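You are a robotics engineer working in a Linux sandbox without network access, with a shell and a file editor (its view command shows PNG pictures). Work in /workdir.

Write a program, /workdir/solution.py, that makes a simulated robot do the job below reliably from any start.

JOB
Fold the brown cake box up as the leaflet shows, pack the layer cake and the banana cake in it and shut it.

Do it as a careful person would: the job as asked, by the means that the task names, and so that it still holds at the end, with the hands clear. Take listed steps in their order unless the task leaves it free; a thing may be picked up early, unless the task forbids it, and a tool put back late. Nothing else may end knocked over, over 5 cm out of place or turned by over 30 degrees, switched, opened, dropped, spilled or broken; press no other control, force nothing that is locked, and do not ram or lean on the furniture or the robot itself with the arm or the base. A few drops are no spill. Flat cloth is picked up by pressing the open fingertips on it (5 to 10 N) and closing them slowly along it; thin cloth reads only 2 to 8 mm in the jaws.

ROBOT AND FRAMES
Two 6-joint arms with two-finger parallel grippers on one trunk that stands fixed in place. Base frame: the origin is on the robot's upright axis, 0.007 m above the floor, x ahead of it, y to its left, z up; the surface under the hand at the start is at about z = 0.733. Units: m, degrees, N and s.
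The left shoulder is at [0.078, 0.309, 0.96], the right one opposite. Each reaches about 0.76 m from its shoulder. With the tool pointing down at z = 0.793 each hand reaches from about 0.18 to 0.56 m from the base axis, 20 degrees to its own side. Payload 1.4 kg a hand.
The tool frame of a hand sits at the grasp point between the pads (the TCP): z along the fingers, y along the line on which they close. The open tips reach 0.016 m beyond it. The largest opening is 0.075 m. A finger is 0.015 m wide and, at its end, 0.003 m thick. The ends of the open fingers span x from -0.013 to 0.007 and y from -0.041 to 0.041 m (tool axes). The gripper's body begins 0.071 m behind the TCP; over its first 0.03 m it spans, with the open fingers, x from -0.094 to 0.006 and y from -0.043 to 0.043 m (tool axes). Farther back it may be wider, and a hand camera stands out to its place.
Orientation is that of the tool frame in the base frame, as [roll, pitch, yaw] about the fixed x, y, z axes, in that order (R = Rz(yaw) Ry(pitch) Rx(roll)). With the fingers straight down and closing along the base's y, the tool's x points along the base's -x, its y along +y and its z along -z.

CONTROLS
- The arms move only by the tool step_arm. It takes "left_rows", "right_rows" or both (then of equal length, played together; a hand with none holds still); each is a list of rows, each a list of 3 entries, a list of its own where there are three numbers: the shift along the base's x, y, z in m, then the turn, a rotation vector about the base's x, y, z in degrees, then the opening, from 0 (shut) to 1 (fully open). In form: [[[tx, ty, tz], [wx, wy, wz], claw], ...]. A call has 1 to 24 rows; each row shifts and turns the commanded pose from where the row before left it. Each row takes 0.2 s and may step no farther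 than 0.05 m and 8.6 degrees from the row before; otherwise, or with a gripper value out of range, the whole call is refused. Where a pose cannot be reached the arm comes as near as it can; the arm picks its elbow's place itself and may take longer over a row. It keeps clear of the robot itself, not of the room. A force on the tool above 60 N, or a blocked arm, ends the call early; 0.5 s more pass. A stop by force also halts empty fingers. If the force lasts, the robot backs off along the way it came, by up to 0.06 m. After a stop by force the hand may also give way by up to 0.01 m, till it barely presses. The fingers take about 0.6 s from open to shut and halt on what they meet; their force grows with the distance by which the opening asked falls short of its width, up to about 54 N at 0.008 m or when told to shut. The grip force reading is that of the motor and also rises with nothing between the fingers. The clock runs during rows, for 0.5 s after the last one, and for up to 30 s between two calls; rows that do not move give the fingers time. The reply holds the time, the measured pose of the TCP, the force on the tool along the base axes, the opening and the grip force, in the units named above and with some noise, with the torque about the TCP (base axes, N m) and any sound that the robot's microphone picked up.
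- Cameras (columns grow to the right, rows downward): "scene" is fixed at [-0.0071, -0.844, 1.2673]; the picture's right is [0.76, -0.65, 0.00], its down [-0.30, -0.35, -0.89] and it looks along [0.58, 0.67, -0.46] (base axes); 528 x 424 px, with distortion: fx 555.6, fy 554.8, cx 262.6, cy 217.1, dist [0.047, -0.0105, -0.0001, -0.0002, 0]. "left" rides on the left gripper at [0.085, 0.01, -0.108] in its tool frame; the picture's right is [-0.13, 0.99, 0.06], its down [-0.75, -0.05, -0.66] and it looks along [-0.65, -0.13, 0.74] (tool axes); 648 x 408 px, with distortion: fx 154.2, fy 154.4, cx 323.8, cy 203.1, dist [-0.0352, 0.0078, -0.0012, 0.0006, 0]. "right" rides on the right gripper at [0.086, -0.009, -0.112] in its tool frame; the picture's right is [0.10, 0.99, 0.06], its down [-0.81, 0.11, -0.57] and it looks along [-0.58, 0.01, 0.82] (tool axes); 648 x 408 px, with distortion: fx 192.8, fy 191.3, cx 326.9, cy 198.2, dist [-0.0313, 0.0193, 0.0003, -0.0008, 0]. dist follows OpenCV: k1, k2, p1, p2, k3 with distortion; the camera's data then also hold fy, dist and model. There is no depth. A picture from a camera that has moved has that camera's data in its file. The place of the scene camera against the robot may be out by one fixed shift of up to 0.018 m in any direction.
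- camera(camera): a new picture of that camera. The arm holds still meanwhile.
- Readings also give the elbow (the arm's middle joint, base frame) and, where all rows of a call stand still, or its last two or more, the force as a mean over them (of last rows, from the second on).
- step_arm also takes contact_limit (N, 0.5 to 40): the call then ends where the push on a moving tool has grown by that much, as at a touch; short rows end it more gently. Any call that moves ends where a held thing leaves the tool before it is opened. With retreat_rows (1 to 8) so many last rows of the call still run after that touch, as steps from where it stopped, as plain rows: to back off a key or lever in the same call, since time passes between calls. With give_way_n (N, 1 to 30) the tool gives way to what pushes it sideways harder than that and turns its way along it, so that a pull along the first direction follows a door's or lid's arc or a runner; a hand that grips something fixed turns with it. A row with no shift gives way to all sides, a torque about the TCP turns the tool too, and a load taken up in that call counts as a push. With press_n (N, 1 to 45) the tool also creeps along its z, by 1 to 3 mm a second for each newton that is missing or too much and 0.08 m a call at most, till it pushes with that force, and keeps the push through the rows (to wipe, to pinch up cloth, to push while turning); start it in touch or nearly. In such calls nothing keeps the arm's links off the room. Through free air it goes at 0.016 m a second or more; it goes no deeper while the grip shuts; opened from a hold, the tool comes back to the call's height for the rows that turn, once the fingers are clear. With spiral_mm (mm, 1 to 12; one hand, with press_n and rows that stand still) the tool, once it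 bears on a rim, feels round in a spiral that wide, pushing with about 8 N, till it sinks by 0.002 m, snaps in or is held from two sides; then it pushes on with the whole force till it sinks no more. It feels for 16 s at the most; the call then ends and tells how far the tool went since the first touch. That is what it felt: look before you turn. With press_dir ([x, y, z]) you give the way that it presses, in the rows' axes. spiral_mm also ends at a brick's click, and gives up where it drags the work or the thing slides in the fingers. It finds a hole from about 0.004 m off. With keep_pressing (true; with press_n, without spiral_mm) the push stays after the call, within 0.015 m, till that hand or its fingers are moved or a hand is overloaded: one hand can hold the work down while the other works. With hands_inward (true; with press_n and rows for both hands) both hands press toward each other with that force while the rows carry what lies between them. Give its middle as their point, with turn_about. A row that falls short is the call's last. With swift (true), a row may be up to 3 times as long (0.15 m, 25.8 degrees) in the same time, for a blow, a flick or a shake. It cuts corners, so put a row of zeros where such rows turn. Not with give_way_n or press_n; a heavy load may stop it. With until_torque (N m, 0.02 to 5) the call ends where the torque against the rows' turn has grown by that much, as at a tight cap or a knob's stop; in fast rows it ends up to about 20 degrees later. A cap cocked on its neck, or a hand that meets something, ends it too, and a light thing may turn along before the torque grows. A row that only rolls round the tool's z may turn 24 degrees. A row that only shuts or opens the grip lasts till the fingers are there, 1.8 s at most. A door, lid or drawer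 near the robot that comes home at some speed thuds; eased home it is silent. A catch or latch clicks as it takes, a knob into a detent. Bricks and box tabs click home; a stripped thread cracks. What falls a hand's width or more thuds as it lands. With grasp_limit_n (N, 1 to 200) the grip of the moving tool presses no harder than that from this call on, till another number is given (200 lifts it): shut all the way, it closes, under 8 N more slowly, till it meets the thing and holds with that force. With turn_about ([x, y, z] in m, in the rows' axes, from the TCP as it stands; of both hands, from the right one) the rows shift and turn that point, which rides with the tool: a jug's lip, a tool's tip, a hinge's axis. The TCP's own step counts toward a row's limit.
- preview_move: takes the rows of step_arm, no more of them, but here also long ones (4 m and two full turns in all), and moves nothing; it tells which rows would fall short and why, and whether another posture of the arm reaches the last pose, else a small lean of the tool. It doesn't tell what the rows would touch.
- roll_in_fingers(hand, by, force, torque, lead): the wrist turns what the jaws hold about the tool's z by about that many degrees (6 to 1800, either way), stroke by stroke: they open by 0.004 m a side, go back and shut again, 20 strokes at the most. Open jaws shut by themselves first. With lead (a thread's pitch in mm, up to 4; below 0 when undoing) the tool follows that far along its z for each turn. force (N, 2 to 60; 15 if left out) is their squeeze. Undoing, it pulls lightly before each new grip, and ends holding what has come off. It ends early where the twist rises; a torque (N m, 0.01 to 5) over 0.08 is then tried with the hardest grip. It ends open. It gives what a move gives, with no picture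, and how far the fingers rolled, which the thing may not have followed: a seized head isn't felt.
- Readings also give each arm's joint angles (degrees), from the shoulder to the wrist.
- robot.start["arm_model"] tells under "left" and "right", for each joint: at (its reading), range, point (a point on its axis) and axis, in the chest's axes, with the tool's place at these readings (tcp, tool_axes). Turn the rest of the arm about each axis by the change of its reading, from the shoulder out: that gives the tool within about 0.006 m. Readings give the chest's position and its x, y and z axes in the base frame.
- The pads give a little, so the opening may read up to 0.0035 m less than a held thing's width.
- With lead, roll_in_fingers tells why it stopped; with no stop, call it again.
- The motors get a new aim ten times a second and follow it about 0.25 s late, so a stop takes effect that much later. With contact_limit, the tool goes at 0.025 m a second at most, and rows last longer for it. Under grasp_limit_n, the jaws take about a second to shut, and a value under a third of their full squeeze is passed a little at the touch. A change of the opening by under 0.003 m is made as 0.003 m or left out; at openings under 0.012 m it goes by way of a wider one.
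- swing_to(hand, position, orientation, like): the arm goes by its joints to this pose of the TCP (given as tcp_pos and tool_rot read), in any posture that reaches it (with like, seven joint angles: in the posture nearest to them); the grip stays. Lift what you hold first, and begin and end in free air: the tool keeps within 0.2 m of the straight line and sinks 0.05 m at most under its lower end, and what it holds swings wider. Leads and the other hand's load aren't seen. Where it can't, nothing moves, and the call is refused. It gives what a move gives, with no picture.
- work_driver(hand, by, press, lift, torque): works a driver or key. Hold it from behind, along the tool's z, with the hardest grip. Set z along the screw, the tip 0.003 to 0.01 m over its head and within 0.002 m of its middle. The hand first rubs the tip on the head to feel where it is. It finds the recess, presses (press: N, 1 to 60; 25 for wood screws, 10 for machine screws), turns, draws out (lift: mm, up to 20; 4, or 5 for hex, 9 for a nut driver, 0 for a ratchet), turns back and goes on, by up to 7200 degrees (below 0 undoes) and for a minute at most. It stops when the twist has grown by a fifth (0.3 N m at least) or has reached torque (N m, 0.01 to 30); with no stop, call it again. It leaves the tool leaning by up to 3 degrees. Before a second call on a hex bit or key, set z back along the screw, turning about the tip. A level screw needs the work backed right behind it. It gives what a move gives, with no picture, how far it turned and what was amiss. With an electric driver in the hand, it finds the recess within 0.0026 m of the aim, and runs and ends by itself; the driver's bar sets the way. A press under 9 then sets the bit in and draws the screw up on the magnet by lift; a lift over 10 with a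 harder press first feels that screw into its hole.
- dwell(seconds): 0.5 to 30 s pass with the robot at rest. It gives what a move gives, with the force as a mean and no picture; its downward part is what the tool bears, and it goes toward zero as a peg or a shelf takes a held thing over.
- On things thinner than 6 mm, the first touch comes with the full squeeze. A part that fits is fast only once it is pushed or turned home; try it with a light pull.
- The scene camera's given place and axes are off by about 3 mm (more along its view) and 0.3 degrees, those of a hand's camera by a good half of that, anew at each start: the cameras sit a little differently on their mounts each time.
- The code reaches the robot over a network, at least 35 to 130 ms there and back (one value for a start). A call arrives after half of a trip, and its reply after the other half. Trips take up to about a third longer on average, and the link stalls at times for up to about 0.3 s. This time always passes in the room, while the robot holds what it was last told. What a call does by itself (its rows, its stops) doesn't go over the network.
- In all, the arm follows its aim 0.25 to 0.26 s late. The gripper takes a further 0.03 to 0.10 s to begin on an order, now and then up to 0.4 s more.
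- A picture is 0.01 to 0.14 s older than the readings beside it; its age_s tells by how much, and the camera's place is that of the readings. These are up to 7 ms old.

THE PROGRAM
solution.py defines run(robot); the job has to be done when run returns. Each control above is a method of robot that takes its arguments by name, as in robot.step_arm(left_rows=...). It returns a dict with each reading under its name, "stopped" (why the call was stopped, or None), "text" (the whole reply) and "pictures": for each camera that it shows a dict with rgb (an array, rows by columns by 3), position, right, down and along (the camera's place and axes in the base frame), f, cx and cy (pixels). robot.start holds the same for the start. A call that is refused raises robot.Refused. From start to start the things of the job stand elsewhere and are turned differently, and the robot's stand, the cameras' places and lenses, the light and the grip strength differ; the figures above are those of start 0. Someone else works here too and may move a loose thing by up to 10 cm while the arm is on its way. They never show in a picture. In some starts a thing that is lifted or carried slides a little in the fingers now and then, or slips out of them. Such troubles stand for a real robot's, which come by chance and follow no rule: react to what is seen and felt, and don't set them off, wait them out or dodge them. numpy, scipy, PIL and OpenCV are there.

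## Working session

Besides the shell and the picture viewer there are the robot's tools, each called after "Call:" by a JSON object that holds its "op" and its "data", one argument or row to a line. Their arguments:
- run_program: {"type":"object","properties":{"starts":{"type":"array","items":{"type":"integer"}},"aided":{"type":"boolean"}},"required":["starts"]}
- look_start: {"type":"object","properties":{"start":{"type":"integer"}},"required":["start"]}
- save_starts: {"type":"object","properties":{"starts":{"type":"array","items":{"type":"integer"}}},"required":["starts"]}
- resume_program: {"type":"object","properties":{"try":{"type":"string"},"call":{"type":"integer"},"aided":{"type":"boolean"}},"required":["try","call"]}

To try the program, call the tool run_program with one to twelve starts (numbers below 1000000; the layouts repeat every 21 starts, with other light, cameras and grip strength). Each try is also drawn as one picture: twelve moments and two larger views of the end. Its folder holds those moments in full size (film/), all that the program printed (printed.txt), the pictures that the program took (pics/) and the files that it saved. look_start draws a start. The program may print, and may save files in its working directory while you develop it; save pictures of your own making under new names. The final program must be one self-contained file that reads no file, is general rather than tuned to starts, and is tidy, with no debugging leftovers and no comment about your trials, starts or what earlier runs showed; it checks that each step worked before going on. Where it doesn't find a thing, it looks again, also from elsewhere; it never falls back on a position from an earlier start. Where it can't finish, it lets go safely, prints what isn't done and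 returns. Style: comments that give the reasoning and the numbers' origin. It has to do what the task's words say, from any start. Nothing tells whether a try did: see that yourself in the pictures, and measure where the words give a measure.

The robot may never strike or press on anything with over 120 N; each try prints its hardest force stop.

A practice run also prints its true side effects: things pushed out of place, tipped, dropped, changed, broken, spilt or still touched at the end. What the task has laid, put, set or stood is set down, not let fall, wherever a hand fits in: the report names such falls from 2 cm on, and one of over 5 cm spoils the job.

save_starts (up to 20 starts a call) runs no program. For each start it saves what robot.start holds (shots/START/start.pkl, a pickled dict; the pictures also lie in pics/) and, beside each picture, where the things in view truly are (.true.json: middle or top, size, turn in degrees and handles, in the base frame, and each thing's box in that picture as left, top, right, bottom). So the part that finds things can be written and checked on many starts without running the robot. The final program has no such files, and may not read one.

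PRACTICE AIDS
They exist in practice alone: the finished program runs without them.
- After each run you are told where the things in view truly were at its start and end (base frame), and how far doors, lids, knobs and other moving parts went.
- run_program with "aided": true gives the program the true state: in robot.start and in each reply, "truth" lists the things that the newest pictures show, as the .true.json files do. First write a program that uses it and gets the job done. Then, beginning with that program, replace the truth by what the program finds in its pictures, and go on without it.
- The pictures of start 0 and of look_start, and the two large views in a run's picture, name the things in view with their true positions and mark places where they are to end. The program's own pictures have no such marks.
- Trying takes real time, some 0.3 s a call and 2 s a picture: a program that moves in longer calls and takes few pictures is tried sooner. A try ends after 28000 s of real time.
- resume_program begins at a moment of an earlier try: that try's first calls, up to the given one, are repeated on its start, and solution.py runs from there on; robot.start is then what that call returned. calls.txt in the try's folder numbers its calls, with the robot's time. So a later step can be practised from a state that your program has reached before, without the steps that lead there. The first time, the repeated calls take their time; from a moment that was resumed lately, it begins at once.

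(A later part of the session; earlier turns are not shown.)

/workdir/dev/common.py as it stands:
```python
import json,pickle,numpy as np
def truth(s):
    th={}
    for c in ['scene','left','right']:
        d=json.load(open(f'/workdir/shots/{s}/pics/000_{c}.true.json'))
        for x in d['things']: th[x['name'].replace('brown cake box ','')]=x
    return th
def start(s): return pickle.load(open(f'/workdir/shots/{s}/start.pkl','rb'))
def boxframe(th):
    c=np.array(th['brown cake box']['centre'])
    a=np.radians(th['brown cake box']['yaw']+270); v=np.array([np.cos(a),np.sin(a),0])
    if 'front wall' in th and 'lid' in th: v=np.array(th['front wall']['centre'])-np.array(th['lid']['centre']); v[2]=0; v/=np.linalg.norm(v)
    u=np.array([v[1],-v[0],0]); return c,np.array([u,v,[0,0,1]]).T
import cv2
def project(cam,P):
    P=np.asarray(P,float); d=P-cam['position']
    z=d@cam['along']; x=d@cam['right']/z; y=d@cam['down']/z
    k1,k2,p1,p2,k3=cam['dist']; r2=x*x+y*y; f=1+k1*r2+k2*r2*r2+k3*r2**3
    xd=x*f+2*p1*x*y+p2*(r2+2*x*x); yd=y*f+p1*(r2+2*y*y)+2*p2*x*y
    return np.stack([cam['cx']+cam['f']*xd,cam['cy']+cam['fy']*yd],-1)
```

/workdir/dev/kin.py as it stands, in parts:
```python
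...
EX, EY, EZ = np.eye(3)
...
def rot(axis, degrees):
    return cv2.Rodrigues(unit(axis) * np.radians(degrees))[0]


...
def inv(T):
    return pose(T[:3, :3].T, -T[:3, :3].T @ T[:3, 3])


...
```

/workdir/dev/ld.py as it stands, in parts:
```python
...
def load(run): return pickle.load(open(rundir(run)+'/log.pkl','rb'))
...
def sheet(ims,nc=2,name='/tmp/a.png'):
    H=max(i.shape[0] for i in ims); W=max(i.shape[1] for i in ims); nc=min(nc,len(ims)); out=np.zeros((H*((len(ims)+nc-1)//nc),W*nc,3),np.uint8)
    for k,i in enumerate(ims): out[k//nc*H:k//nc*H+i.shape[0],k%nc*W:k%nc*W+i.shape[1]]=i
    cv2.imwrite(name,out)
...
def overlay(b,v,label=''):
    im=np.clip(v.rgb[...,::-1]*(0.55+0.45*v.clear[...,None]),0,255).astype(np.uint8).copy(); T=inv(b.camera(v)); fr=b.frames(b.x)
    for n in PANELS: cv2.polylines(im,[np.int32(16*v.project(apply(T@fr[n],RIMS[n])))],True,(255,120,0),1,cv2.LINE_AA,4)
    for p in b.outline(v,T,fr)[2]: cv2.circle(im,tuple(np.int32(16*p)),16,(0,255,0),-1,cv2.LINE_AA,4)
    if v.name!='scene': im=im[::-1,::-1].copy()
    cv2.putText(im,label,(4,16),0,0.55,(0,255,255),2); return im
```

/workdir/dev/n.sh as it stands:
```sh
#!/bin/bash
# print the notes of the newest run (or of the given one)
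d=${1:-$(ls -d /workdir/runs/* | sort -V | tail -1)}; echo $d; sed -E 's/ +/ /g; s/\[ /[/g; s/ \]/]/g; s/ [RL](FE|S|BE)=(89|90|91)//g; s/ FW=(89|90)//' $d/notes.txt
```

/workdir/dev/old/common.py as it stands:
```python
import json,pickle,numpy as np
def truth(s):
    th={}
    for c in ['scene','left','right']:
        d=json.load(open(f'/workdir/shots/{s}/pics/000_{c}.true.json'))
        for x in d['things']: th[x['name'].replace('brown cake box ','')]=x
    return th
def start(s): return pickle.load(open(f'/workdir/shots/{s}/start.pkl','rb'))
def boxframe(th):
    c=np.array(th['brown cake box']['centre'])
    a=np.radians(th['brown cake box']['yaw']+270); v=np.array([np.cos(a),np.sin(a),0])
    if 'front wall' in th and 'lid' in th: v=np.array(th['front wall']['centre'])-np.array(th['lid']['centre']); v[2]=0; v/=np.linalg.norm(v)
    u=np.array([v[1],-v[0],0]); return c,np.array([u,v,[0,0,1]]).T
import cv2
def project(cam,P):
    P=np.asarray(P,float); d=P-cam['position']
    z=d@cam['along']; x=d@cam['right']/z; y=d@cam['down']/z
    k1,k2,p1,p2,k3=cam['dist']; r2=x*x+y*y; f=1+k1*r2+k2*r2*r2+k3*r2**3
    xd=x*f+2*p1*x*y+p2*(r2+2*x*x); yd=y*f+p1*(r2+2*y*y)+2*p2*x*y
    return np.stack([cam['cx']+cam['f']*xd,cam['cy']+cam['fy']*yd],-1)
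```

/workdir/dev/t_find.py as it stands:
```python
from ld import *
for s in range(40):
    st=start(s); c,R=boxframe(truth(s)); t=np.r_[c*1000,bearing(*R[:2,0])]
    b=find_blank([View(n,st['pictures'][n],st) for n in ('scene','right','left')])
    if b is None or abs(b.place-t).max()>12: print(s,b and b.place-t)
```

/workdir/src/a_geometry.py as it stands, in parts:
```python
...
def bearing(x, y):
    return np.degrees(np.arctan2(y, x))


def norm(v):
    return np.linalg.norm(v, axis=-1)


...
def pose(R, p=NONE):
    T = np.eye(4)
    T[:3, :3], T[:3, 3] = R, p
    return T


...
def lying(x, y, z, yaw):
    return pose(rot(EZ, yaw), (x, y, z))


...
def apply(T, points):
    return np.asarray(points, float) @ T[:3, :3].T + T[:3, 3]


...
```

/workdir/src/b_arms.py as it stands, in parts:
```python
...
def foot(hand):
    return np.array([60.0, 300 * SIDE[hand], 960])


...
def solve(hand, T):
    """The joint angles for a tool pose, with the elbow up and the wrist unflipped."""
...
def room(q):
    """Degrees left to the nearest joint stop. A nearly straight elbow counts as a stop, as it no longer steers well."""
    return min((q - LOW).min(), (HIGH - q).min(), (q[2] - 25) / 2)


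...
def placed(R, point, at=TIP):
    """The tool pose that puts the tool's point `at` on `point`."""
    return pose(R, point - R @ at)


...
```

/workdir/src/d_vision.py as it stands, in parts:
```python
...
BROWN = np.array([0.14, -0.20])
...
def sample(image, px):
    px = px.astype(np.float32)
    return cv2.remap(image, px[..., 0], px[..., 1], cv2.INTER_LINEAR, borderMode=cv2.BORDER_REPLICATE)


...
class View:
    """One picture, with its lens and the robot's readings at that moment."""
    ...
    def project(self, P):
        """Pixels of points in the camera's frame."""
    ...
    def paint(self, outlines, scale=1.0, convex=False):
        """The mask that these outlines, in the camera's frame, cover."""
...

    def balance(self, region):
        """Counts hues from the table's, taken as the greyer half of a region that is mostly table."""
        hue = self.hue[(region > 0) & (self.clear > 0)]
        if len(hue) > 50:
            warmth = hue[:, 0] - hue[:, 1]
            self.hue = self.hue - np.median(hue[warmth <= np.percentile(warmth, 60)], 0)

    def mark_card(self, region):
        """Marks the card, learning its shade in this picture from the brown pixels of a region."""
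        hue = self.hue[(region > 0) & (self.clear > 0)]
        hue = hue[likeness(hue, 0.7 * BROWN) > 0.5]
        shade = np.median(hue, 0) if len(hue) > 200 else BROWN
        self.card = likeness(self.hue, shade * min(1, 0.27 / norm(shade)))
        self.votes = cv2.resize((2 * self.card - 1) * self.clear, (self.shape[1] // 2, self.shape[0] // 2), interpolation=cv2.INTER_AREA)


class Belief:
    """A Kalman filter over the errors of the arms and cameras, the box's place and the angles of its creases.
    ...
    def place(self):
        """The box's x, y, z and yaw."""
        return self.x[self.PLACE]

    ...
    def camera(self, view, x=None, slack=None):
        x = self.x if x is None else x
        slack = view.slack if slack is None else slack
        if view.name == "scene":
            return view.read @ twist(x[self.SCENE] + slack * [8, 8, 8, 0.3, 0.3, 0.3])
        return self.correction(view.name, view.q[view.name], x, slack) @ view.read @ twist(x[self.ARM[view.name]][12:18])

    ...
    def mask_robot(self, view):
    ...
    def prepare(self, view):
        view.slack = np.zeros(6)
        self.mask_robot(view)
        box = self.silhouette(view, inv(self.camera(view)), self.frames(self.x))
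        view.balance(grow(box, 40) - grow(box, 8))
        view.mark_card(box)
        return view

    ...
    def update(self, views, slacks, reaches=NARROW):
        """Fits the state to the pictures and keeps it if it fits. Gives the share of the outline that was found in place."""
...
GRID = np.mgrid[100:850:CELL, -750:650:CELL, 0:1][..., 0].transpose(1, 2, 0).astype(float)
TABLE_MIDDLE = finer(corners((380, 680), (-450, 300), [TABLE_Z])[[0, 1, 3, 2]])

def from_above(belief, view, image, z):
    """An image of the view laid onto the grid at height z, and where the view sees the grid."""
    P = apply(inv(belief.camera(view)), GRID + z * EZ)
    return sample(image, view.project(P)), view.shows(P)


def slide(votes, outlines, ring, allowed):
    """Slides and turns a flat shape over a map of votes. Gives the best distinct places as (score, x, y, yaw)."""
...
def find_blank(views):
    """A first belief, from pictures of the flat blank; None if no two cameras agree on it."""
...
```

```bash
cd /workdir/dev; for r in 024 034 039; do ./n.sh $(ls -d ../runs/$r*) | cut -c1-900; done; tail -3 ../runs/042*/calls.txt
```

```text
../runs/024_start5
[27] 188/207 89/90 217/240 172/187 69/90 87/100 195/202 144/150 181/189 134/147 169/190 176/183
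[27] box [478.3 -125.6 749.2 0. -0. -5.4] true [488. -129. 746. 0. 0. -5.7]
[30] {'stopped': None, 'text': 'every row is in reach', 'every row is in reach': '', 'pictures': {}}
[67] rock:38(w64,7N) free:14(w75,0N) rock:52(w61,7N) free:22(w74,0N) LEFT fork:83(w4,6N) shut:83(w4,6N) z36 over:111(w4,6N) rest:62(w40,0N) carry [417.3 -168.6 0.3]
[81] up:81(w47,0N) fold:134(w28,1N) held:147(w24,4N) rest:87(w60,0N) near side box [0.428, -0.17, 0.746] 180.0 t0 RS=87 RFE=-10 RBE=-10
[116] rock:40(w66,10N) free:15(w75,0N) rock:57(w64,8N) free:26(w75,0N) LEFT LEFT fork:85(w4,6N) shut:85(w4,6N) z28 over:115(w4,5N) rest:64(w40,0N) up:86(w47,0N) fold:138(w29,3N) held:151(w26,5N) rest:90(w60,0N) far side box [0.432, -0.17, 0.746] -179.0 t0 RS=86 RFE=-10 LFE=-21 RBE=-10 LBE=-21
[121] carry [401.3 -26.6 0.]
[133] far back ear at 139.4 box [0.412, -0.03, 0.746] -180.0 t0 RS=87 RFE=-10 LFE=-21 RBE=-10 LBE=80
[141] near back ear at 139.4 box [0.411, -0.03, 0.746] 180.0 t0 RS=88 RFE=-10 LFE=-21 RBE=81 LBE=80
[152] far front ear at 117.4 box [0.411, -0.03, 0.746] 180.0 t0 LS=88 LFE=68 RBE=81 LBE=80
[160] near front ear at 117.3 box [0.41, -0.03, 0.746] 180.0 t0 RS=86 RFE=68 LFE=68 RBE=81
[198] rock:24/15(w68,6N) free:5/-1(w75,0N) rock:25/15(w65,10N) free:6/-1(w74,0N) rock:28/14(w65,7N) free:8/-1(w73,0N) fork:24/11(w7,30N) shut:24/11(w7,30N) z44 over:33/38(w7,29N) raise:17/30/35(w4,52N) raise:36/27/31(w2,53N) raise:57/18/19(w2,52N) ["left hand out of reach, approached as far as the arm can: row 1 (row 1: the arm can't take that pose from this posture; short by 0.0 m and 4.0 degrees)"] felt-cmd [-4. -17. -2.] felt-read [-6. 9. -1.] rest:30/16/20(w60,0N) box [0.415, -0.105, 0.746] 180.0 t0 RS=75 LS=76 RFE=68 LFE=68 RBE=81 LBE=80 FW=30 WT=16 IW=20
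[210] in:30/16/20(w73,0N) push:45/16/20(w73,1N) push:72/16/20(w73,0N) roll55:72/16/20(w58,0N) B99,49 d1.0 roll70:34/17/20(w55,0N) B124,26 d8.0 roll85:34/17/21(w52,0N) B114,9 d8.2 roll100:53/16/20(w46,1N) B101,24 d3.4 box [0.415, -0.105, 0.746] 180.0 t0 RS=72 LS=72 RFE=74 LFE=75 RBE=81 LBE=80 FW=53 WT=16 IW=20
[215] roll115:60/16/20(w42,1N) B97,27 d2.8 roll130:66/16/20(w36,0N) B95,27 d3.3 roll145:75/16/20(w27,1N) B92,28 d3.9 box [0.415, -0.105, 0.746] 180.0 t0 RS=72 LS=72 RFE=84 LFE=84 RBE=81 LBE=80 FW=75 WT=16 IW=20
[227] roll160:78/13/19(w21,3N) B90,28 d4.7 near:80/8/16(w13,6N) LEFT pinch:73/9/13(w7,4N) pinch:82/-1/7(w2,45N) open:58/10/17(w16,1N) pinch:84/2/3(w2,52N) open:56/12/14(w40,0N) box [0.428, -0.133, 0.746] 179.0 t0 RS=71 LS=73 RFE=75 LFE=76 RBE=81 LBE=80 FW=55 WT=12 IW=13
[293] rock:0(w12,0N) free:0(w75,0N) rock:0(w18,0N) free:0(w75,0N) rock:0(w0,40N) free:0(w75,0N) rock:0(w28,0N) free:0(w75,0N) fork:0(w3,0N) shut:0(w0,40N) z73 over:0(w0,40N) rest:0(w40,0N) up:0(w47,0N) fold:0(w27,0N) held:0(w24,0N) rest:0(w60,0N) near wing box [0.449, -0.141, 0.746] -178.0 t0 RS=71 LS=73 RFE=68 LFE=69 RBE=81 LBE=80 FW=43
[329] ['right hand out of reach, approached as far as the arm can: row 18 (row 18: joint 4 at its end (1 is at the shoulder); short by 0.004 m and 2.0 degrees)'] felt-cmd [60. 62. 71.] felt-read [25. 5. 4.] rock:0(w11,0N) free:0(w75,0N) fork:-0(w3,0N) shut:-0(w0,40N) z25 over:0(w0,40N) rest:0(w40,0N) up:0(w47,0N) fold:0(w26,0N) held:0(w22,0N) rest:0(w60,0N) far wing box [0.437, -0.125, 0.746] -179.0 t0 RS=71 LS=73 LFE=69 RBE=81 LBE=80 IW=12
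[364] rock:44(w62,7N) free:18(w73,0N) rock:62(w56,9N) free:28(w75,0N) LEFT fork:85(w4,4N) shut:89(w2,52N) z24 over:117(w2,52N) rest:66(w40,0N) up:85(w47,1N) fold:160(w24,0N) held:162(w24,0N) rest:96(w60,0N) flap box [0.444, -0.123, 0.746] -180.0 t0 RS=72 LS=73 RFE=67 RBE=80 LBE=80 WT=11 IW=12 FL=96
[365] box [0.444, -0.123, 0.746] -180.0 t0 RS=72 LS=73 RFE=67 RBE=80 LBE=80 WT=11 IW=12 FL=96
../runs/034_start5
[254] ['heard: click, click'] seat:90/80/100 w9.0 23N [-0.0034 -0.0022 -0.0053] ['stops so far: 1, the hardest at 60 N', 'stopped in row 1 (left hand): the force on the tool passed its limit at 60 N (the readings are from after the stop); the commanded pose is now the measured one'] ['stops so far: 1, the hardest at 60 N'] seat:90/82/99 w9.2 12N [-0.0027 -0.0021 0.0047] ['stops so far: 1, the hardest at 60 N'] seat:90/82/99 w9.4 6N [-0.0013 -0.0028 0.0063] ['stops so far: 1, the hardest at 60 N'] eased:90/82/99 ['stops so far: 1, the hardest at 60 N'] open:90/82/99 box [0.412, -0.031, 0.746] -180.0 t0 WT=82 IW=99
[296] ['stops so far: 1, the hardest at 60 N'] ['stops so far: 1, the hardest at 60 N'] ['stops so far: 1, the hardest at 60 N'] ['stops so far: 1, the hardest at 60 N'] ['stops so far: 1, the hardest at 60 N'] ['stops so far: 1, the hardest at 60 N'] ['stops so far: 1, the hardest at 60 N'] ['stops so far: 1, the hardest at 60 N'] ['stops so far: 1, the hardest at 60 N'] ['stops so far: 1, the hardest at 60 N'] ['stops so far: 1, the hardest at 60 N'] ['stops so far: 1, the hardest at 60 N'] ['stops so far: 1, the hardest at 60 N'] rock:41(w58,10N) ['stops so far: 1, the hardest at 60 N'] free:16(w73,0N) ['stops so far: 1, the hardest at 60 N'] ['stops so far: 1, the hardest at 60 N'] ['stops so far: 1, the hardest at 60 N'] ['stops so far: 1, the hardest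 at 60 N'] ['stops so far: 1, the hardest at 60 N'] rock:56(w52,9N) ['stops so far: 1, the hardest at 60 N'] free:24(w75,0N) ['stops s
[334] ['stops so far: 1, the hardest at 60 N'] ['stops so far: 1, the hardest at 60 N'] ['stops so far: 1, the hardest at 60 N'] ['stops so far: 1, the hardest at 60 N'] ['stops so far: 1, the hardest at 60 N'] ['stops so far: 1, the hardest at 60 N'] ['stops so far: 1, the hardest at 60 N'] ['stops so far: 1, the hardest at 60 N'] ['stops so far: 1, the hardest at 60 N'] rock:43(w59,10N) ['stops so far: 1, the hardest at 60 N'] free:17(w75,0N) ['stops so far: 1, the hardest at 60 N'] ['stops so far: 1, the hardest at 60 N'] ['stops so far: 1, the hardest at 60 N'] ['stops so far: 1, the hardest at 60 N'] ['stops so far: 1, the hardest at 60 N'] rock:58(w52,7N) ['stops so far: 1, the hardest at 60 N'] free:27(w75,0N) ['stops so far: 1, the hardest at 60 N'] ['stops so far: 1, the hardest at 60 N'] ['stops so far: 1, the hardest at 60 N', 'stopped in row 12 (right hand): the held thing le
[367] ['stops so far: 1, the hardest at 60 N'] ['stops so far: 1, the hardest at 60 N'] ['stops so far: 1, the hardest at 60 N'] ['stops so far: 1, the hardest at 60 N'] ['stops so far: 1, the hardest at 60 N'] ['stops so far: 1, the hardest at 60 N'] ['stops so far: 1, the hardest at 60 N'] ['stops so far: 1, the hardest at 60 N'] rock:42(w58,10N) ['stops so far: 1, the hardest at 60 N'] free:17(w74,0N) ['stops so far: 1, the hardest at 60 N'] ['stops so far: 1, the hardest at 60 N'] ['stops so far: 1, the hardest at 60 N'] ['stops so far: 1, the hardest at 60 N'] rock:58(w57,8N) ['stops so far: 1, the hardest at 60 N'] free:26(w75,0N) ['stops so far: 1, the hardest at 60 N'] ['stops so far: 1, the hardest at 60 N'] ['stops so far: 1, the hardest at 60 N',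 'stopped in row 12 (right hand): the held thing left the tool; the commanded pose is now the measured one'] ['stops so far: 1, the h
[382] ['stops so far: 1, the hardest at 60 N'] ['stops so far: 1, the hardest at 60 N'] ['stops so far: 1, the hardest at 60 N'] ['stops so far: 1, the hardest at 60 N'] ['stops so far: 1, the hardest at 60 N'] ['stops so far: 1, the hardest at 60 N'] ['stops so far: 1, the hardest at 60 N'] lift:30/14/102.4 ['stops so far: 1, the hardest at 60 N'] ['stops so far: 1, the hardest at 60 N'] ['stops so far: 1, the hardest at 60 N'] rest:7/-3/96.9 box [0.417, 0.016, 0.746] -179.0 t0 WT=82 IW=99 BW=7 LID=-3 RW=90 LW=93 FL=97
[402] ['stops so far: 1, the hardest at 60 N'] ['stops so far: 1, the hardest at 60 N'] ['stops so far: 1, the hardest at 60 N'] ['stops so far: 1, the hardest at 60 N'] ['stops so far: 1, the hardest at 60 N'] in:-99/-3/96.8 ['stops so far: 1, the hardest at 60 N'] go:20/6/96.8 m-6,3,-0 p-0,3,-0 ['stops so far: 1, the hardest at 60 N'] go:31/11/96.8 m2,-3,-1 p-1,3,-0 ['stops so far: 1, the hardest at 60 N'] go:46/12/96.8 m4,-3,-0 p-1,2,-0 ['stops so far: 1, the hardest at 60 N'] go:62/12/96.8 m5,-2,1 p-0,2,-0 ['stops so far: 1, the hardest at 60 N'] go:83/10/96.8 m2,-1,-5 p0,2,-0 ['stops so far: 1, the hardest at 60 N'] go:90/15/96.8 m-0,1,-2 p1,2,-1 ['stops so far: 1, the hardest at 60 N'] go:90/17/96.8 m-0,1,-2 p1,3,-2 ['stops so far: 1, the hardest at 60 N'] ['stops so far: 1, the hardest at 60 N'] ['stops so far: 1, the hardest at 60 N'] box [0.422, 0.154, 0.746] -173.0 t0 WT=81 IW=
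[403] ['stops so far: 1, the hardest at 60 N'] go:73/9/78.6 m-24,35,-3 p1,3,-2 EXC AssertionError() shut:709 < main:731
../runs/039_start5
[424] go:90/29/96.9 m-2,-1,-5 p-0,0,1 go:90/41/96.9 m-2,-2,-5 p-0,1,0 go:90/51/96.9 m-2,-2,-5 p-0,1,-0 go:90/62/96.9 m-2,-3,-4 p-0,1,-1 box [0.419, 0.022, 0.746] -179.0 t0 WT=81 IW=98 BW=90 LID=62 RW=90 LW=93 FL=97
[426] l66:90/66/96.9 m-2,-4,-2 p-0,1,-1 l70:90/70/96.9 m-1,-2,-3 p-1,0,-1 box [0.419, 0.022, 0.746] -179.0 t0 WT=81 IW=98 BW=90 LID=70 RW=90 LW=93 FL=97
[434] l74:90/73/96.9 m-1,-1,-6 p-1,-0,-1 l78:90/73/96.9 m-1,1,-14 p-0,0,-2 l84:90/73/96.9 m-5,-1,-28 p1,2,-5 l90:90/73/98.1 m-11,-6,-41 p1,2,-4 l90:90/73/98.3 m-11,-6,-41 p1,2,-4 None box [0.428, 0.027, 0.746] -177.0 t0 WT=87 IW=92 BW=90 LID=92 RW=90 LW=93 FL=97
[438] off:82/61/96.6 later:82/61/96.6 box [0.428, 0.027, 0.746] -177.0 t0 WT=87 IW=92 BW=82 LID=61 RW=90 LW=93 FL=97
480 982.7 s step_arm
481 985.5 s step_arm
482 985.6 s camera
```

```bash
cd /workdir/dev; cat > t_top.py <<'E'
from ld import *
ims=[]; B={}
for s in range(21):
    st=start(s); vs=[View(n,st['pictures'][n],st) for n in ('scene','right','left')]
    b=find_blank(vs); acc=0; n=0
    for v in vs:
        im,seen=from_above(b,v,v.rgb,b.place[2]-1.5); w=seen[...,None]*(1 if v.name=='scene' else 3.); acc=acc+im*w; n=n+w
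    im=np.uint8(np.clip(acc/np.maximum(n,1)*1.2,0,255))[::-1,::-1,::-1].copy()
    for x in (300,400,700): im[149-(x-100)//5,::4]=(0,0,255)
    for y in (0,300): im[::4,279-(y+750)//5]=(0,0,255)
    cv2.putText(im,str(s),(4,16),0,0.55,(0,255,255),2); ims.append(im)
sheet(ims,5)
E
python3 t_top.py
```

```text
(no output)
```

View /tmp/a.png

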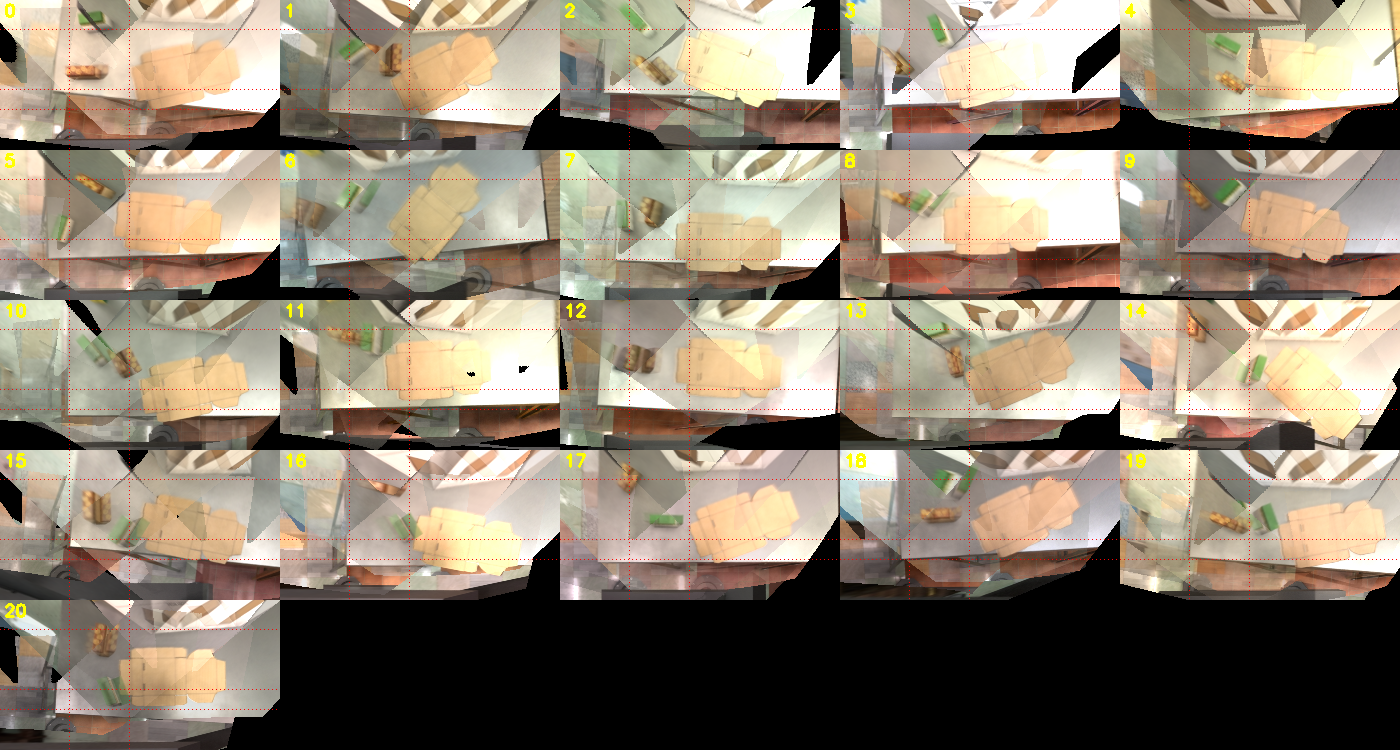

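```bash
cd /workdir/dev; python3 - <<'E'
from ld import *
s=26
st=start(s); c,R=boxframe(truth(s)); t=np.r_[c*1000,bearing(*R[:2,0])]
vs=[View(n,st['pictures'][n],st) for n in ('scene','right','left')]
b=Belief(); b.place[:]=t; ims=[]
for v in vs:
    sh=b.update([b.prepare(v)],[STEADY],WIDE); print(sh,b.place-t); ims.append(overlay(b,v)); 
for v in vs:
    m=np.uint8(v.card*255); m=m if v.name=='scene' else m[::-1,::-1]; ims.append(cv2.cvtColor(m,cv2.COLOR_GRAY2BGR))
sheet([cv2.resize(i,None,fx=.7,fy=.7,interpolation=cv2.INTER_AREA) for i in ims],3)
E
```

```text
0.9867256637168141 [ 1.4 -7.2 -0.4  0.5]
0.7725321888412017 [ 1.7  0.2 -0.1  0.5]
0.9364161849710982 [-5.9  1.  -4.1  0.7]
```

View /tmp/a.png

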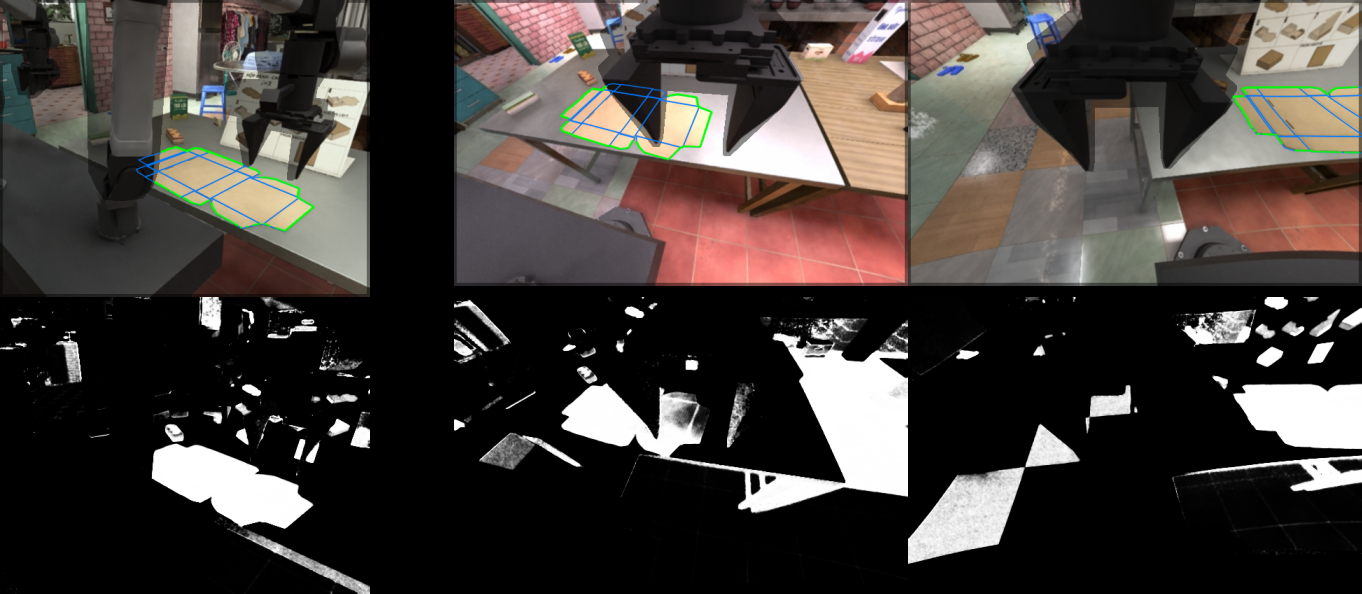

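```bash
cd /workdir/dev; python3 - <<'E'
from ld import *
s=26
st=start(s); c,R=boxframe(truth(s)); t=np.r_[c*1000,bearing(*R[:2,0])]
vs=[View(n,st['pictures'][n],st) for n in ('scene','right','left')]
votes, belief = 0, Belief(); ims=[]
for view in vs:
    belief.mask_robot(view); h0=view.hue[0,0].copy()
    region = view.paint([apply(inv(belief.camera(view)), TABLE_MIDDLE)])
    view.balance(region); view.mark_card(region); print(view.name,100*(h0-view.hue[0,0]))
    card, seen = from_above(belief, view, view.card, TABLE_Z); ims.append(cv2.cvtColor(np.uint8(127+127*(2*card-1)*seen)[::-1,::-1],8))
    votes = votes + (2 * card - 1) * seen * (2 if view.name == "scene" else 1)
    px=view.project(apply(inv(belief.camera(view))@lying(*t),[[0,0,0],[0,-220,0],[0,150,0],[0,-400,0]])); print(sample(view.rgb,px[None])[0].ravel(), 100*sample(view.hue,px[None])[0].ravel())
print(t,np.array(slide(votes, list(RIMS.values()), 5, (np.abs(GRID[..., :2] - (480, -50)) < (170, 420)).all(-1))))
sheet(ims,3)
E
```

```text
scene [ 10.1 -23.1]
[209.8 184.9 142.9 225.5 202.7 158.6 188.2 166.4 128.5 167.3 170.1 157.5] [  2.   -1.5   0.2  -0.4   1.7  -1.4 -11.7  15.7]
right [ 6.2 -2.1]
[250.5 200.  160.5 253.7 231.6 188.1 147.8 138.3 135.8 253.  241.1 247.1] [ 15.5 -19.    2.6 -17.9   0.1   0.3  -1.5   4.5]
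left [ 0.5 -4.2]
[191.9 164.3 123.4 195.  168.3 129.2 169.6 145.4 106.7 196.4 169.6 130. ] [ 14.3 -22.8  13.6 -20.8  14.1 -24.8  13.5 -21. ]
[ 488. -129.  746.   -6.] [[   0.  630. -250. -140.]
 [   0.  540. -150.   44.]
 [  -0.  540. -160.   32.]
 [  -0.  605. -280. -152.]]
```

```bash
cd /workdir/dev; python3 - <<'E'
import re
p='/workdir/src/d_vision.py'; s=open(p).read()
a=s.index('    def balance('); b=s.index('    def mark_card')
s=s[:a]+'''    def balance(self, region, percent=60):
        """Counts hues from the table's, taken as the least brown part of a region."""
        hue = self.hue[(region > 0) & (self.clear > 0)]
        if len(hue) > 50:
            warmth = hue[:, 0] - hue[:, 1]
            self.hue = self.hue - np.median(hue[warmth <= np.percentile(warmth, percent)], 0)
        clipped = self.rgb[..., 0] > 248  # where red is overexposed, blue alone has to tell brown from grey
        self.hue[clipped, 0] = np.maximum(self.hue[clipped, 0], self.hue[clipped, 1] * BROWN[0] / BROWN[1])

'''+s[b:]
s=s.replace("        view.balance(region)\n","        view.balance(region, 35)\n").replace("(380, 680), (-450, 300)","(380, 680), (-550, 330)")
open(p,'w').write(s)
E
python3 t_find.py; python3 t_track.py 024,034,040
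```

```text
14 [ 1.3 12.1 -3.8  0.4]
0.94 1.00 0.94 0.96 0.80 0.93 0.99 0.97 0.98 0.95 0.91 0.99 [-9.9  3.1  3.1  0.3]
024 37 r 0.96 0 0 0  | 024 87 r 0.89 1 -2 -0 ns-3 nfe+1 | 024 127 r 0.08 0 -23 -4  | 024 135 r 0.94 -1 1 -0 nbe+1 fs+0 fbe-1 | 024 146 l 0.80 1 -1 -0 ns-0 nfe+0 fs+0 ffe-0 | 024 154 l 0.79 -1 -1 -1 ns-2 nfe+1 fs+3 ffe-3 | 024 166 l 0.86 -0 1 -0 ns-2 fs+2 | 024 190 r 0.16 -12 17 1  | 024 195 r 0.31 10 -6 -4  | 024 200 s 0.92 0 1 0 f-2 ns-1 fs+4 | 024 203 s 0.94 0 0 0 f+0 ns-0 fs+3 | 024 204 r 0.30 -23 4 0  | 024 209 s 0.92 -0 0 0 ns-0 fs+2 | 024 210 r 0.05 4 13 3  | 024 214 s 0.92 -0 -0 0 ns+0 fs+3 | 024 215 r 0.48 3 -1 -7  | 024 226 r 0.55 14 11 1  | 024 227 s 0.94 -1 -1 0 f+1 ns-0 fs+1 | 024 238 r 0.93 1 -2 0 fs-4 | 024 301 r 0.96 -1 1 0  | 024 333 r 0.92 0 -3 0 fs+0 | 024 365 s 0.84 0 -2 -1 f-2 ns-2 | 034 265 r 0.89 0 -0 1 fs-1 | 034 303 r 0.83 1 -2 0 ns-1 nw-4 | 034 340 r 0.79 -1 -2 0 nw-0 fs-0 | 034 376 r 0.55 -0 -5 4 f-23 fs+3 | 034 377 s 0.59 -1 8 0 f+11 l+40 ns+1 | 034 378 l 0.79 0 1 0 f-3 b-1 nfe-2 fs+0 fbe-2 | 034 379 s 0.78 -1 -2 0 b+3 l-2 | 034 388 r 0.61 -3 -11 1 b-3 l+4 ns+2 | 034 389 s 0.94 -2 -6 -0 b+2 | 034 390 l 0.88 -0 -0 -0 f-2 b-1 l+1 f-5 fs+1 fbe+1 fw+1 | 034 399 s 0.97 -3 -5 0 ns-2 nw+1 fs-2 | 040 341 r 0.86 -1 -2 0 nw-0 fs-0 | 040 374 r 0.81 -1 -1 -0 b+2 l+1 f-6 fs+1 | 040 378 r 0.85 1 0 0 f-1 b-19 f-1 fs+0 fw-0 | 040 379 s 0.49 -19 -10 3  | 040 380 l 0.85 3 -0 0 b-20 nfe-4 fs+2 fbe+0 fw+1 | 040 386 l 0.75 3 1 -0 b+0 ns-2 nfe-10 fs+1 fw+0 | 040 391 l 0.76 1 -1 -0 f-0 i+12 b+0 ns-2 nfe-9 fs-0 ffe-11 fw-1 | 040 395 l 0.70 -4 6 0 f+4 b+1 f+0 fs+3 ffe-5 fw-1 | 040 399 l 0.87 -0 2 -0 f-2 b+1 f-2 ns+0 fs-3 ffe-8 fw-0 | 040 404 r 0.79 0 -4 -0 f-11 b+1 fs+2 | 040 433 s 0.99 -2 -4 -0 ns-3 fs-3 | 040 443 s 0.98 -3 -5 -0 ns-1 | 040 451 s 0.90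 -3 -6 -0 ns-4 | 0.17159152030944824
```

```bash
cd /workdir/dev; python3 - <<'E'
from ld import *
for run in ('035','036','037','040'):
    log=load(run); print(run,[(i,x[1]['camera'][0]) for i,x in enumerate(log) if x and x[0]=='camera' and x[1]['camera']=='left'])
E
./n.sh $(ls -d ../runs/036*) | grep -o 'grip.*' | cut -c1-600; ./n.sh $(ls -d ../runs/037*) | grep -o 'grip.*' | cut -c1-600
```

```text
035 []
036 []
037 [(371, 'l'), (379, 'l'), (383, 'l'), (387, 'l'), (390, 'l'), (399, 'l'), (403, 'l'), (407, 'l')]
040 [(380, 'l'), (386, 'l'), (391, 'l'), (395, 'l'), (399, 'l')]
grip 0 0 w43.5 6.6N [0.45, 0.301, 0.759] t0 y162.0 up w43.5 6.6N [0.454, 0.301, 0.829] t0 y162.0 over w43.5 6.0N [0.414, -0.02, 0.814] t0 y-179.0 down w43.5 6.8N [0.416, -0.021, 0.774] t0 y-179.0 off w57.6 0.2N [0.416, -0.021, 0.762] t0 y-179.0 box [0.417, 0.017, 0.746] -179.0 t0 WT=82 IW=98 BW=0 RW=90 FL=97
grip -20 0 w51.2 1.7N [0.654, 0.121, 0.759] t0 y58.0 LEFT up w48.6 6.4N [0.643, 0.125, 0.794] t1 y58.0 over w48.6 6.1N [0.413, 0.042, 0.802] t18 y-179.0 down w48.6 6.3N [0.415, 0.04, 0.765] t18 y-179.0 off w58.7 0.1N [0.415, 0.038, 0.759] t0 y-180.0 box [0.337, -0.088, 0.746] -167.0 t0 WT=82 IW=98 RW=90 LW=93 FL=97
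```

```bash
cd /workdir/dev; python3 pic.py 037 379l:124,60,524,340 383l:124,60,524,340 390l:124,60,524,340 399l:124,60,524,340 403l:124,60,524,340 407l:124,60,524,340; python3 -c "
import cv2; a=cv2.imread('/tmp/a.png'); cv2.imwrite('/tmp/a.png',cv2.resize(a,None,fx=.75,fy=.75,interpolation=cv2.INTER_AREA))"
```

```text
(no output)
```

View /tmp/a.png

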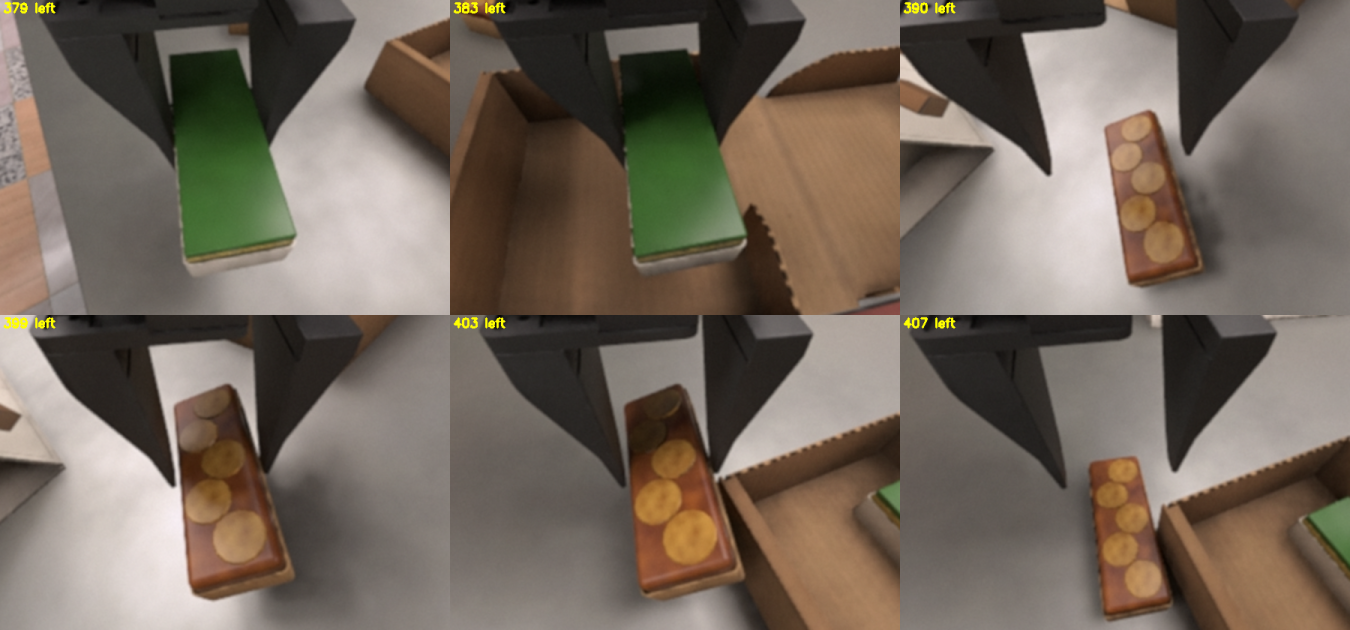

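```bash
cd /workdir/dev; cat > t_grasp.py <<'E'
from ld import *
import itertools
def grasps(W=48,H=32):
    out=[]
    for p,r,k,o,f in itertools.product(range(-30,51,5),range(-25,26,5),range(-30,31,10),range(-45,46,15),(0,180)):
        R=rot(EZ,f+k)@rot(EX,r)@rot(EY,-p)@DOWN
        out.append((abs(p)*(1 if p>0 else 1.5)+4*abs(r)+3*abs(k)+2*abs(o),p,r,k,o,f,placed(R,np.array([o,0,9+0.35*abs(r)]))))
    return sorted(out,key=lambda g:g[0])
G=grasps()
for s in range(21):
    for n in ('layer cake','banana cake'):
        t=truth(s)[n]; K=lying(t['centre'][0]*1e3+8,t['centre'][1]*1e3-5,t['foot_top_z'][0]*1e3,t['yaw'])
        g=next((g for g in G if room(solve('left',K@g[-1]))>1),None)
        if g is None or g[0]>0: print(s,n[:3],int(norm((K[:3,3]-foot('left'))[:2])),g and g[:5],end=' | ')
print(apply(pose(rot(EY,-30)@DOWN),[[100,0,0],[0,0,100]]))
E
python3 t_grasp.py
```

```text
0 lay 681 (160, 50, 20, 10, 0) | 1 lay 528 (10, 10, 0, 0, 0) | 1 ban 520 (10, 10, 0, 0, 0) | 2 lay 665 (90, 50, -10, 0, 0) | 3 lay 633 (45, 45, 0, 0, 0) | 4 lay 575 (40.0, 0, 10, 0, 0) | 5 ban 629 (87.5, -5, 20, 0, 0) | 6 lay 542 (15, 15, 0, 0, 0) | 7 ban 493 (5, 5, 0, 0, 0) | 8 lay 523 (10, 10, 0, 0, 0) | 9 lay 624 (35, 35, 0, 0, 0) | 9 ban 567 (25, 25, 0, 0, 0) | 10 lay 550 (20, 20, 0, 0, 0) | 10 ban 548 (7.5, -5, 0, 0, 0) | 11 lay 591 (25, 25, 0, 0, 0) | 11 ban 594 (60.0, 0, 15, 0, 0) | 12 lay 495 (5, 5, 0, 0, 0) | 12 ban 494 (5, 5, 0, 0, 0) | 13 lay 643 (80, 50, 0, 10, 0) | 13 ban 529 (10, 10, 0, 0, 0) | 14 lay 530 (10, 10, 0, 0, 0) | 14 ban 644 (40, 40, 0, 0, 0) | 15 ban 502 (5, 5, 0, 0, 0) | 16 ban 621 (95, 15, 20, 0, 0) | 17 ban 634 (40, 40, 0, 0, 0) | 18 lay 657 (40, 40, 0, 0, 0) | 19 lay 570 (20.0, 0, 5, 0, 0) | 20 ban 609 (30, 30, 0, 0, 0) | [[-86.6   0.  -50. ]
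 [ 50.    0.  -86.6]]
```

```bash
cd /workdir/dev; for r in 033 034 040 041 042; do ./n.sh $(ls -d ../runs/$r*) | sed -E "s/\['stops so far[^]]*\] //g" | cut -c1-1150 | grep -v '^\[40[23]\]'; done
```

```text
../runs/033_start5
[264] press:90/70/108 [-0.0016 0.0018 -0.0056] held:90/70/108 off:90/70/108 box [0.414, -0.027, 0.746] 180.0 t0 WT=70 IW=108
[302] rock:42(w59,7N) free:16(w72,0N) rock:58(w53,6N) free:25(w75,0N) LEFT fork:84(w4,6N) shut:88(w2,52N) z29 over:116(w2,52N) rest:65(w40,0N) up:81(w47,0N) fold:147(w26,0N) held:151(w26,0N) rest:90(w60,0N) near wing box [0.398, -0.025, 0.746] 180.0 t0 RS=88 FW=52 WT=53 IW=64 RW=90 FL=1
[342] rock:44(w60,9N) free:18(w75,0N) rock:62(w53,10N) free:28(w75,0N) LEFT fork:84(w4,6N) shut:84(w4,6N) z23 over:117(w2,52N) rest:66(w40,0N) up:84(w48,0N) fold:156(w25,0N) held:156(w25,0N) rest:93(w60,0N) far wing box [0.393, -0.025, 0.746] 178.0 t0 RS=87 FW=51 WT=53 IW=63 RW=90 LW=93 FL=1
[381] rock:42(w60,7N) free:16(w75,0N) rock:59(w55,9N) free:27(w75,0N) LEFT fork:85(w4,5N) shut:89(w2,52N) z25 over:118(w2,51N) rest:66(w40,0N) up:83(w47,0N) fold:160(w23,0N) held:162(w23,0N) rest:96(w60,0N) flap box [0.397, -0.022, 0.746] 178.0 t0 RS=87 RFE=86 FW=50 WT=53 IW=63 RW=90 LW=93 FL=96
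[395] lift:-1/0/ rest:-1/0/ box [0.399, -0.079, 0.746] 179.0 t0 RS=87 RFE=70 LFE=86 FW=4 WT=41 IW=53 BW=-1 RW=90 LW=93
[395] EXC AssertionError() shut:704 < main:729
../runs/034_start5
[254] ['heard: click, click'] seat:90/80/100 w9.0 23N [-0.0034 -0.0022 -0.0053] seat:90/82/99 w9.2 12N [-0.0027 -0.0021 0.0047] seat:90/82/99 w9.4 6N [-0.0013 -0.0028 0.0063] eased:90/82/99 open:90/82/99 box [0.412, -0.031, 0.746] -180.0 t0 WT=82 IW=99
[296] rock:41(w58,10N) free:16(w73,0N) rock:56(w52,9N) free:24(w75,0N) fork:82(w4,8N) shut:82(w4,7N) z31 over:108(w4,7N) rest:60(w40,0N) up:81(w47,1N) fold:148(w26,0N) held:152(w26,0N) rest:90(w60,0N) near wing box [0.412, 0.008, 0.746] -178.0 t0 WT=82 IW=98 RW=90 LW=1 FL=1
[334] rock:43(w59,10N) free:17(w75,0N) rock:58(w52,7N) free:27(w75,0N) fork:85(w4,5N) shut:89(w2,52N) z24 over:117(w2,52N) rest:66(w40,0N) up:86(w47,0N) fold:154(w26,0N) held:156(w26,0N) rest:93(w60,0N) far wing box [0.414, 0.009, 0.746] -179.0 t0 WT=82 IW=98 RW=90 LW=93 FL=1
[367] rock:42(w58,10N) free:17(w74,0N) rock:58(w57,8N) free:26(w75,0N) fork:88(w2,52N) shut:88(w2,52N) z28 over:116(w2,52N) rest:65(w40,0N) up:85(w47,0N) fold:160(w23,0N) held:162(w23,0N) rest:97(w60,0N) flap box [0.417, 0.017, 0.746] -179.0 t0 WT=82 IW=98 RW=90 LW=93 FL=97
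[382] lift:30/14/102.4 rest:7/-3/96.9 box [0.417, 0.016, 0.746] -179.0 t0 WT=82 IW=99 BW=7 LID=-3 RW=90 LW=93 FL=97
../runs/040_start5
[365] rock:42(w59,12N) free:16(w73,0N) rock:56(w56,7N) free:24(w73,0N) LEFT fork:86(w3,6N) shut:86(w3,6N) z30 over:114(w3,6N) box [0.422, 0.023, 0.746] -180.0 t0 WT=82 IW=98 RW=90 LW=93 FL=65
[380] lift:28/15/103 rest:-99/-1/65 box [0.422, 0.022, 0.746] -180.0 t0 WT=82 IW=99 LID=-1 RW=90 LW=93 FL=65
[399] grip 0 0 w43.5 6.9N [0.45, 0.301, 0.759] t0 y162.0 up w43.5 6.5N [0.45, 0.301, 0.83] t0 y162.0 over w43.5 6.5N [0.422, -0.013, 0.814] t1 y-180.0 down w43.5 5.9N [0.424, -0.015, 0.773] t1 y-180.0 off w57.6 0.1N [0.424, -0.014, 0.762] t0 y-180.0 box [0.422, 0.022, 0.746] -180.0 t0 WT=81 IW=98 BW=8 RW=90 FL=65
[423] in:8/-1/65 go:21/6/65 m0,0,3 p0,1,0 go:32/11/65 m0,-1,3 p0,0,1 go:45/11/65 m1,-0,2 p-0,-0,2 go:61/11/65 m1,0,1 p-0,-1,2 go:81/11/65 m-0,-1,-4 p-0,-1,2 go:90/18/65 m-2,0,-5 p0,-1,2 box [0.424, 0.019, 0.746] -180.0 t0 WT=81 IW=98 BW=90 LID=20 RW=90 LW=93 FL=65
[426] go:90/31/65 m-5,-6,-15 p0,0,1 go:90/45/64 m-4,-4,-11 p0,0,-1 go:90/59/64 m-2,-1,-6 p0,-0,-2 box [0.424, 0.019, 0.746] -180.0 t0 WT=81 IW=98 BW=90 LID=59 RW=90 LW=93 FL=64
[435] fork:90/57/67 off:90/57/67 stop:90/57/67 m5,-1,-1 p0,0,0 box [0.43, 0.022, 0.746] 180.0 t0 WT=81 IW=98 BW=90 LID=57 RW=90 LW=93 FL=67
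[443] t:90/64/70 m1,-6,2 p0,-0,-2 m-0,-0,-1 p1,0,-1 t:87/69/78 m2,-5,2 p0,-1,-2 m-0,-0,0 p1,1,-1 t:87/71/84 m3,-7,2 p1,-2,-2 m-0,-0,0 p1,0,-1 t:87/76/89 m3,-5,2 p1,-2,-2 m-0,-0,0 p1,0,-1 t:86/77/89 m2,-4,-6 p1,-3,-2 m-0,-0,1 p1,0,-1 t:86/77/93 m-0,-2,-9 p2,-4,-4 m-1,1,1 p1,0,-1 t:86/77/93 m-1,-1,-15 p2,-4,-5 m-1,1,1 p0,0,-0 box [0.431, 0.021, 0.746] 179.0 t0 WT=82 IW=97 BW=86 LID=77 RW=90 LW=93 FL=93
[448] open:87/76/79 p:87/76/79 m-4,4,-26 p1,-1,-3 p:87/76/78 m-4,6,-34 p1,-3,-6 p:87/76/78 m-4,6,-34 p1,-3,-6 None box [0.432, 0.021, 0.746] 179.0 t0 WT=83 IW=96 BW=87 LID=76 RW=90 LW=93 FL=78
[454] off:85/63/65 off:85/64/65 later:85/64/65 later:85/64/65 later:85/64/65 box [0.431, 0.022, 0.746] 179.0 t0 WT=83 IW=96 BW=85 LID=64 RW=90 LW=93 FL=65
../runs/041_start5
[433] near:90/59/64 fork:90/59/64 m1,0,-2 p0,0,0 off:90/58/65 stop:90/58/65 m4,-0,0 p0,0,0 box [0.424, 0.019, 0.746] -180.0 t0 WT=81 IW=98 BW=90 LID=58 RW=90 LW=93 FL=65
[444] t:90/59/76 m2,-4,3 p0,0,-1 m1,-0,-1 p1,0,-0 t:90/58/88 m3,-5,1 p0,-0,0 m1,-0,-0 p1,0,-1 t:89/58/99 m3,-4,1 p0,-1,0 m1,1,-0 p1,0,-1 t:88/58/108 m3,-5,1 p1,-1,0 m0,1,0 p1,1,-1 t:88/58/108 m3,-4,1 p1,-2,-0 m0,1,0 p1,1,-1 t:87/65/113 m2,-0,1 p1,-2,-0 m-0,2,1 p1,1,-1 t:87/71/111 m-0,1,0 p1,-2,-0 m-1,2,1 p1,2,-1 t:88/74/109 m-2,1,-3 p1,-2,0 m-2,2,2 p1,2,-1 t:88/78/108 m-2,1,-3 p1,-2,-0 m-2,2,2 p1,2,-1 t:89/80/104 m-3,-1,-2 p1,-2,-1 m-2,1,2 p1,3,-0 box [0.428, 0.018, 0.746] 179.0 t0 WT=81 IW=98 BW=89 LID=80 RW=90 LW=93 FL=104
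[449] open:87/82/97 p:87/82/97 m-1,15,-27 p0,1,-3 p:87/82/98 m-2,16,-36 p1,2,-7 p:87/82/98 m-2,16,-36 p1,1,-7 None box [0.43, 0.021, 0.746] 178.0 t0 WT=87 IW=92 BW=87 LID=82 RW=90 LW=93 FL=98
[456] off:86/81/93 off:86/81/93 later:86/81/93 later:86/81/93 later:86/81/93 box [0.425, 0.038, 0.746] -180.0 t0 WT=87 IW=92 BW=86 LID=81 RW=90 LW=93 FL=93
../runs/042_start5
[465] p:87/88/91 m1,1,-3 p0,0,-0 None p:88/93/87 m1,1,-1 p0,0,-1 None p:88/93/87 m1,1,-1 p1,0,-1 None p:88/94/86 m-0,0,0 p1,0,-2 None off:88/94/86 box [0.425, 0.038, 0.746] -180.0 t0 WT=87 IW=92 BW=88 LID=94 RW=90 LW=92 FL=86
[473] sq:90/92/89 sq:90/92/89 box [0.425, 0.038, 0.746] -180.0 t0 WT=87 IW=92 BW=90 LID=92 RW=90 FL=89
[482] off:88/94/86 later:88/94/86 later:88/94/86 later:88/94/86 box [0.424, 0.039, 0.746] -180.0 t0 WT=87 IW=92 BW=88 LID=94 RW=90 FL=86
```

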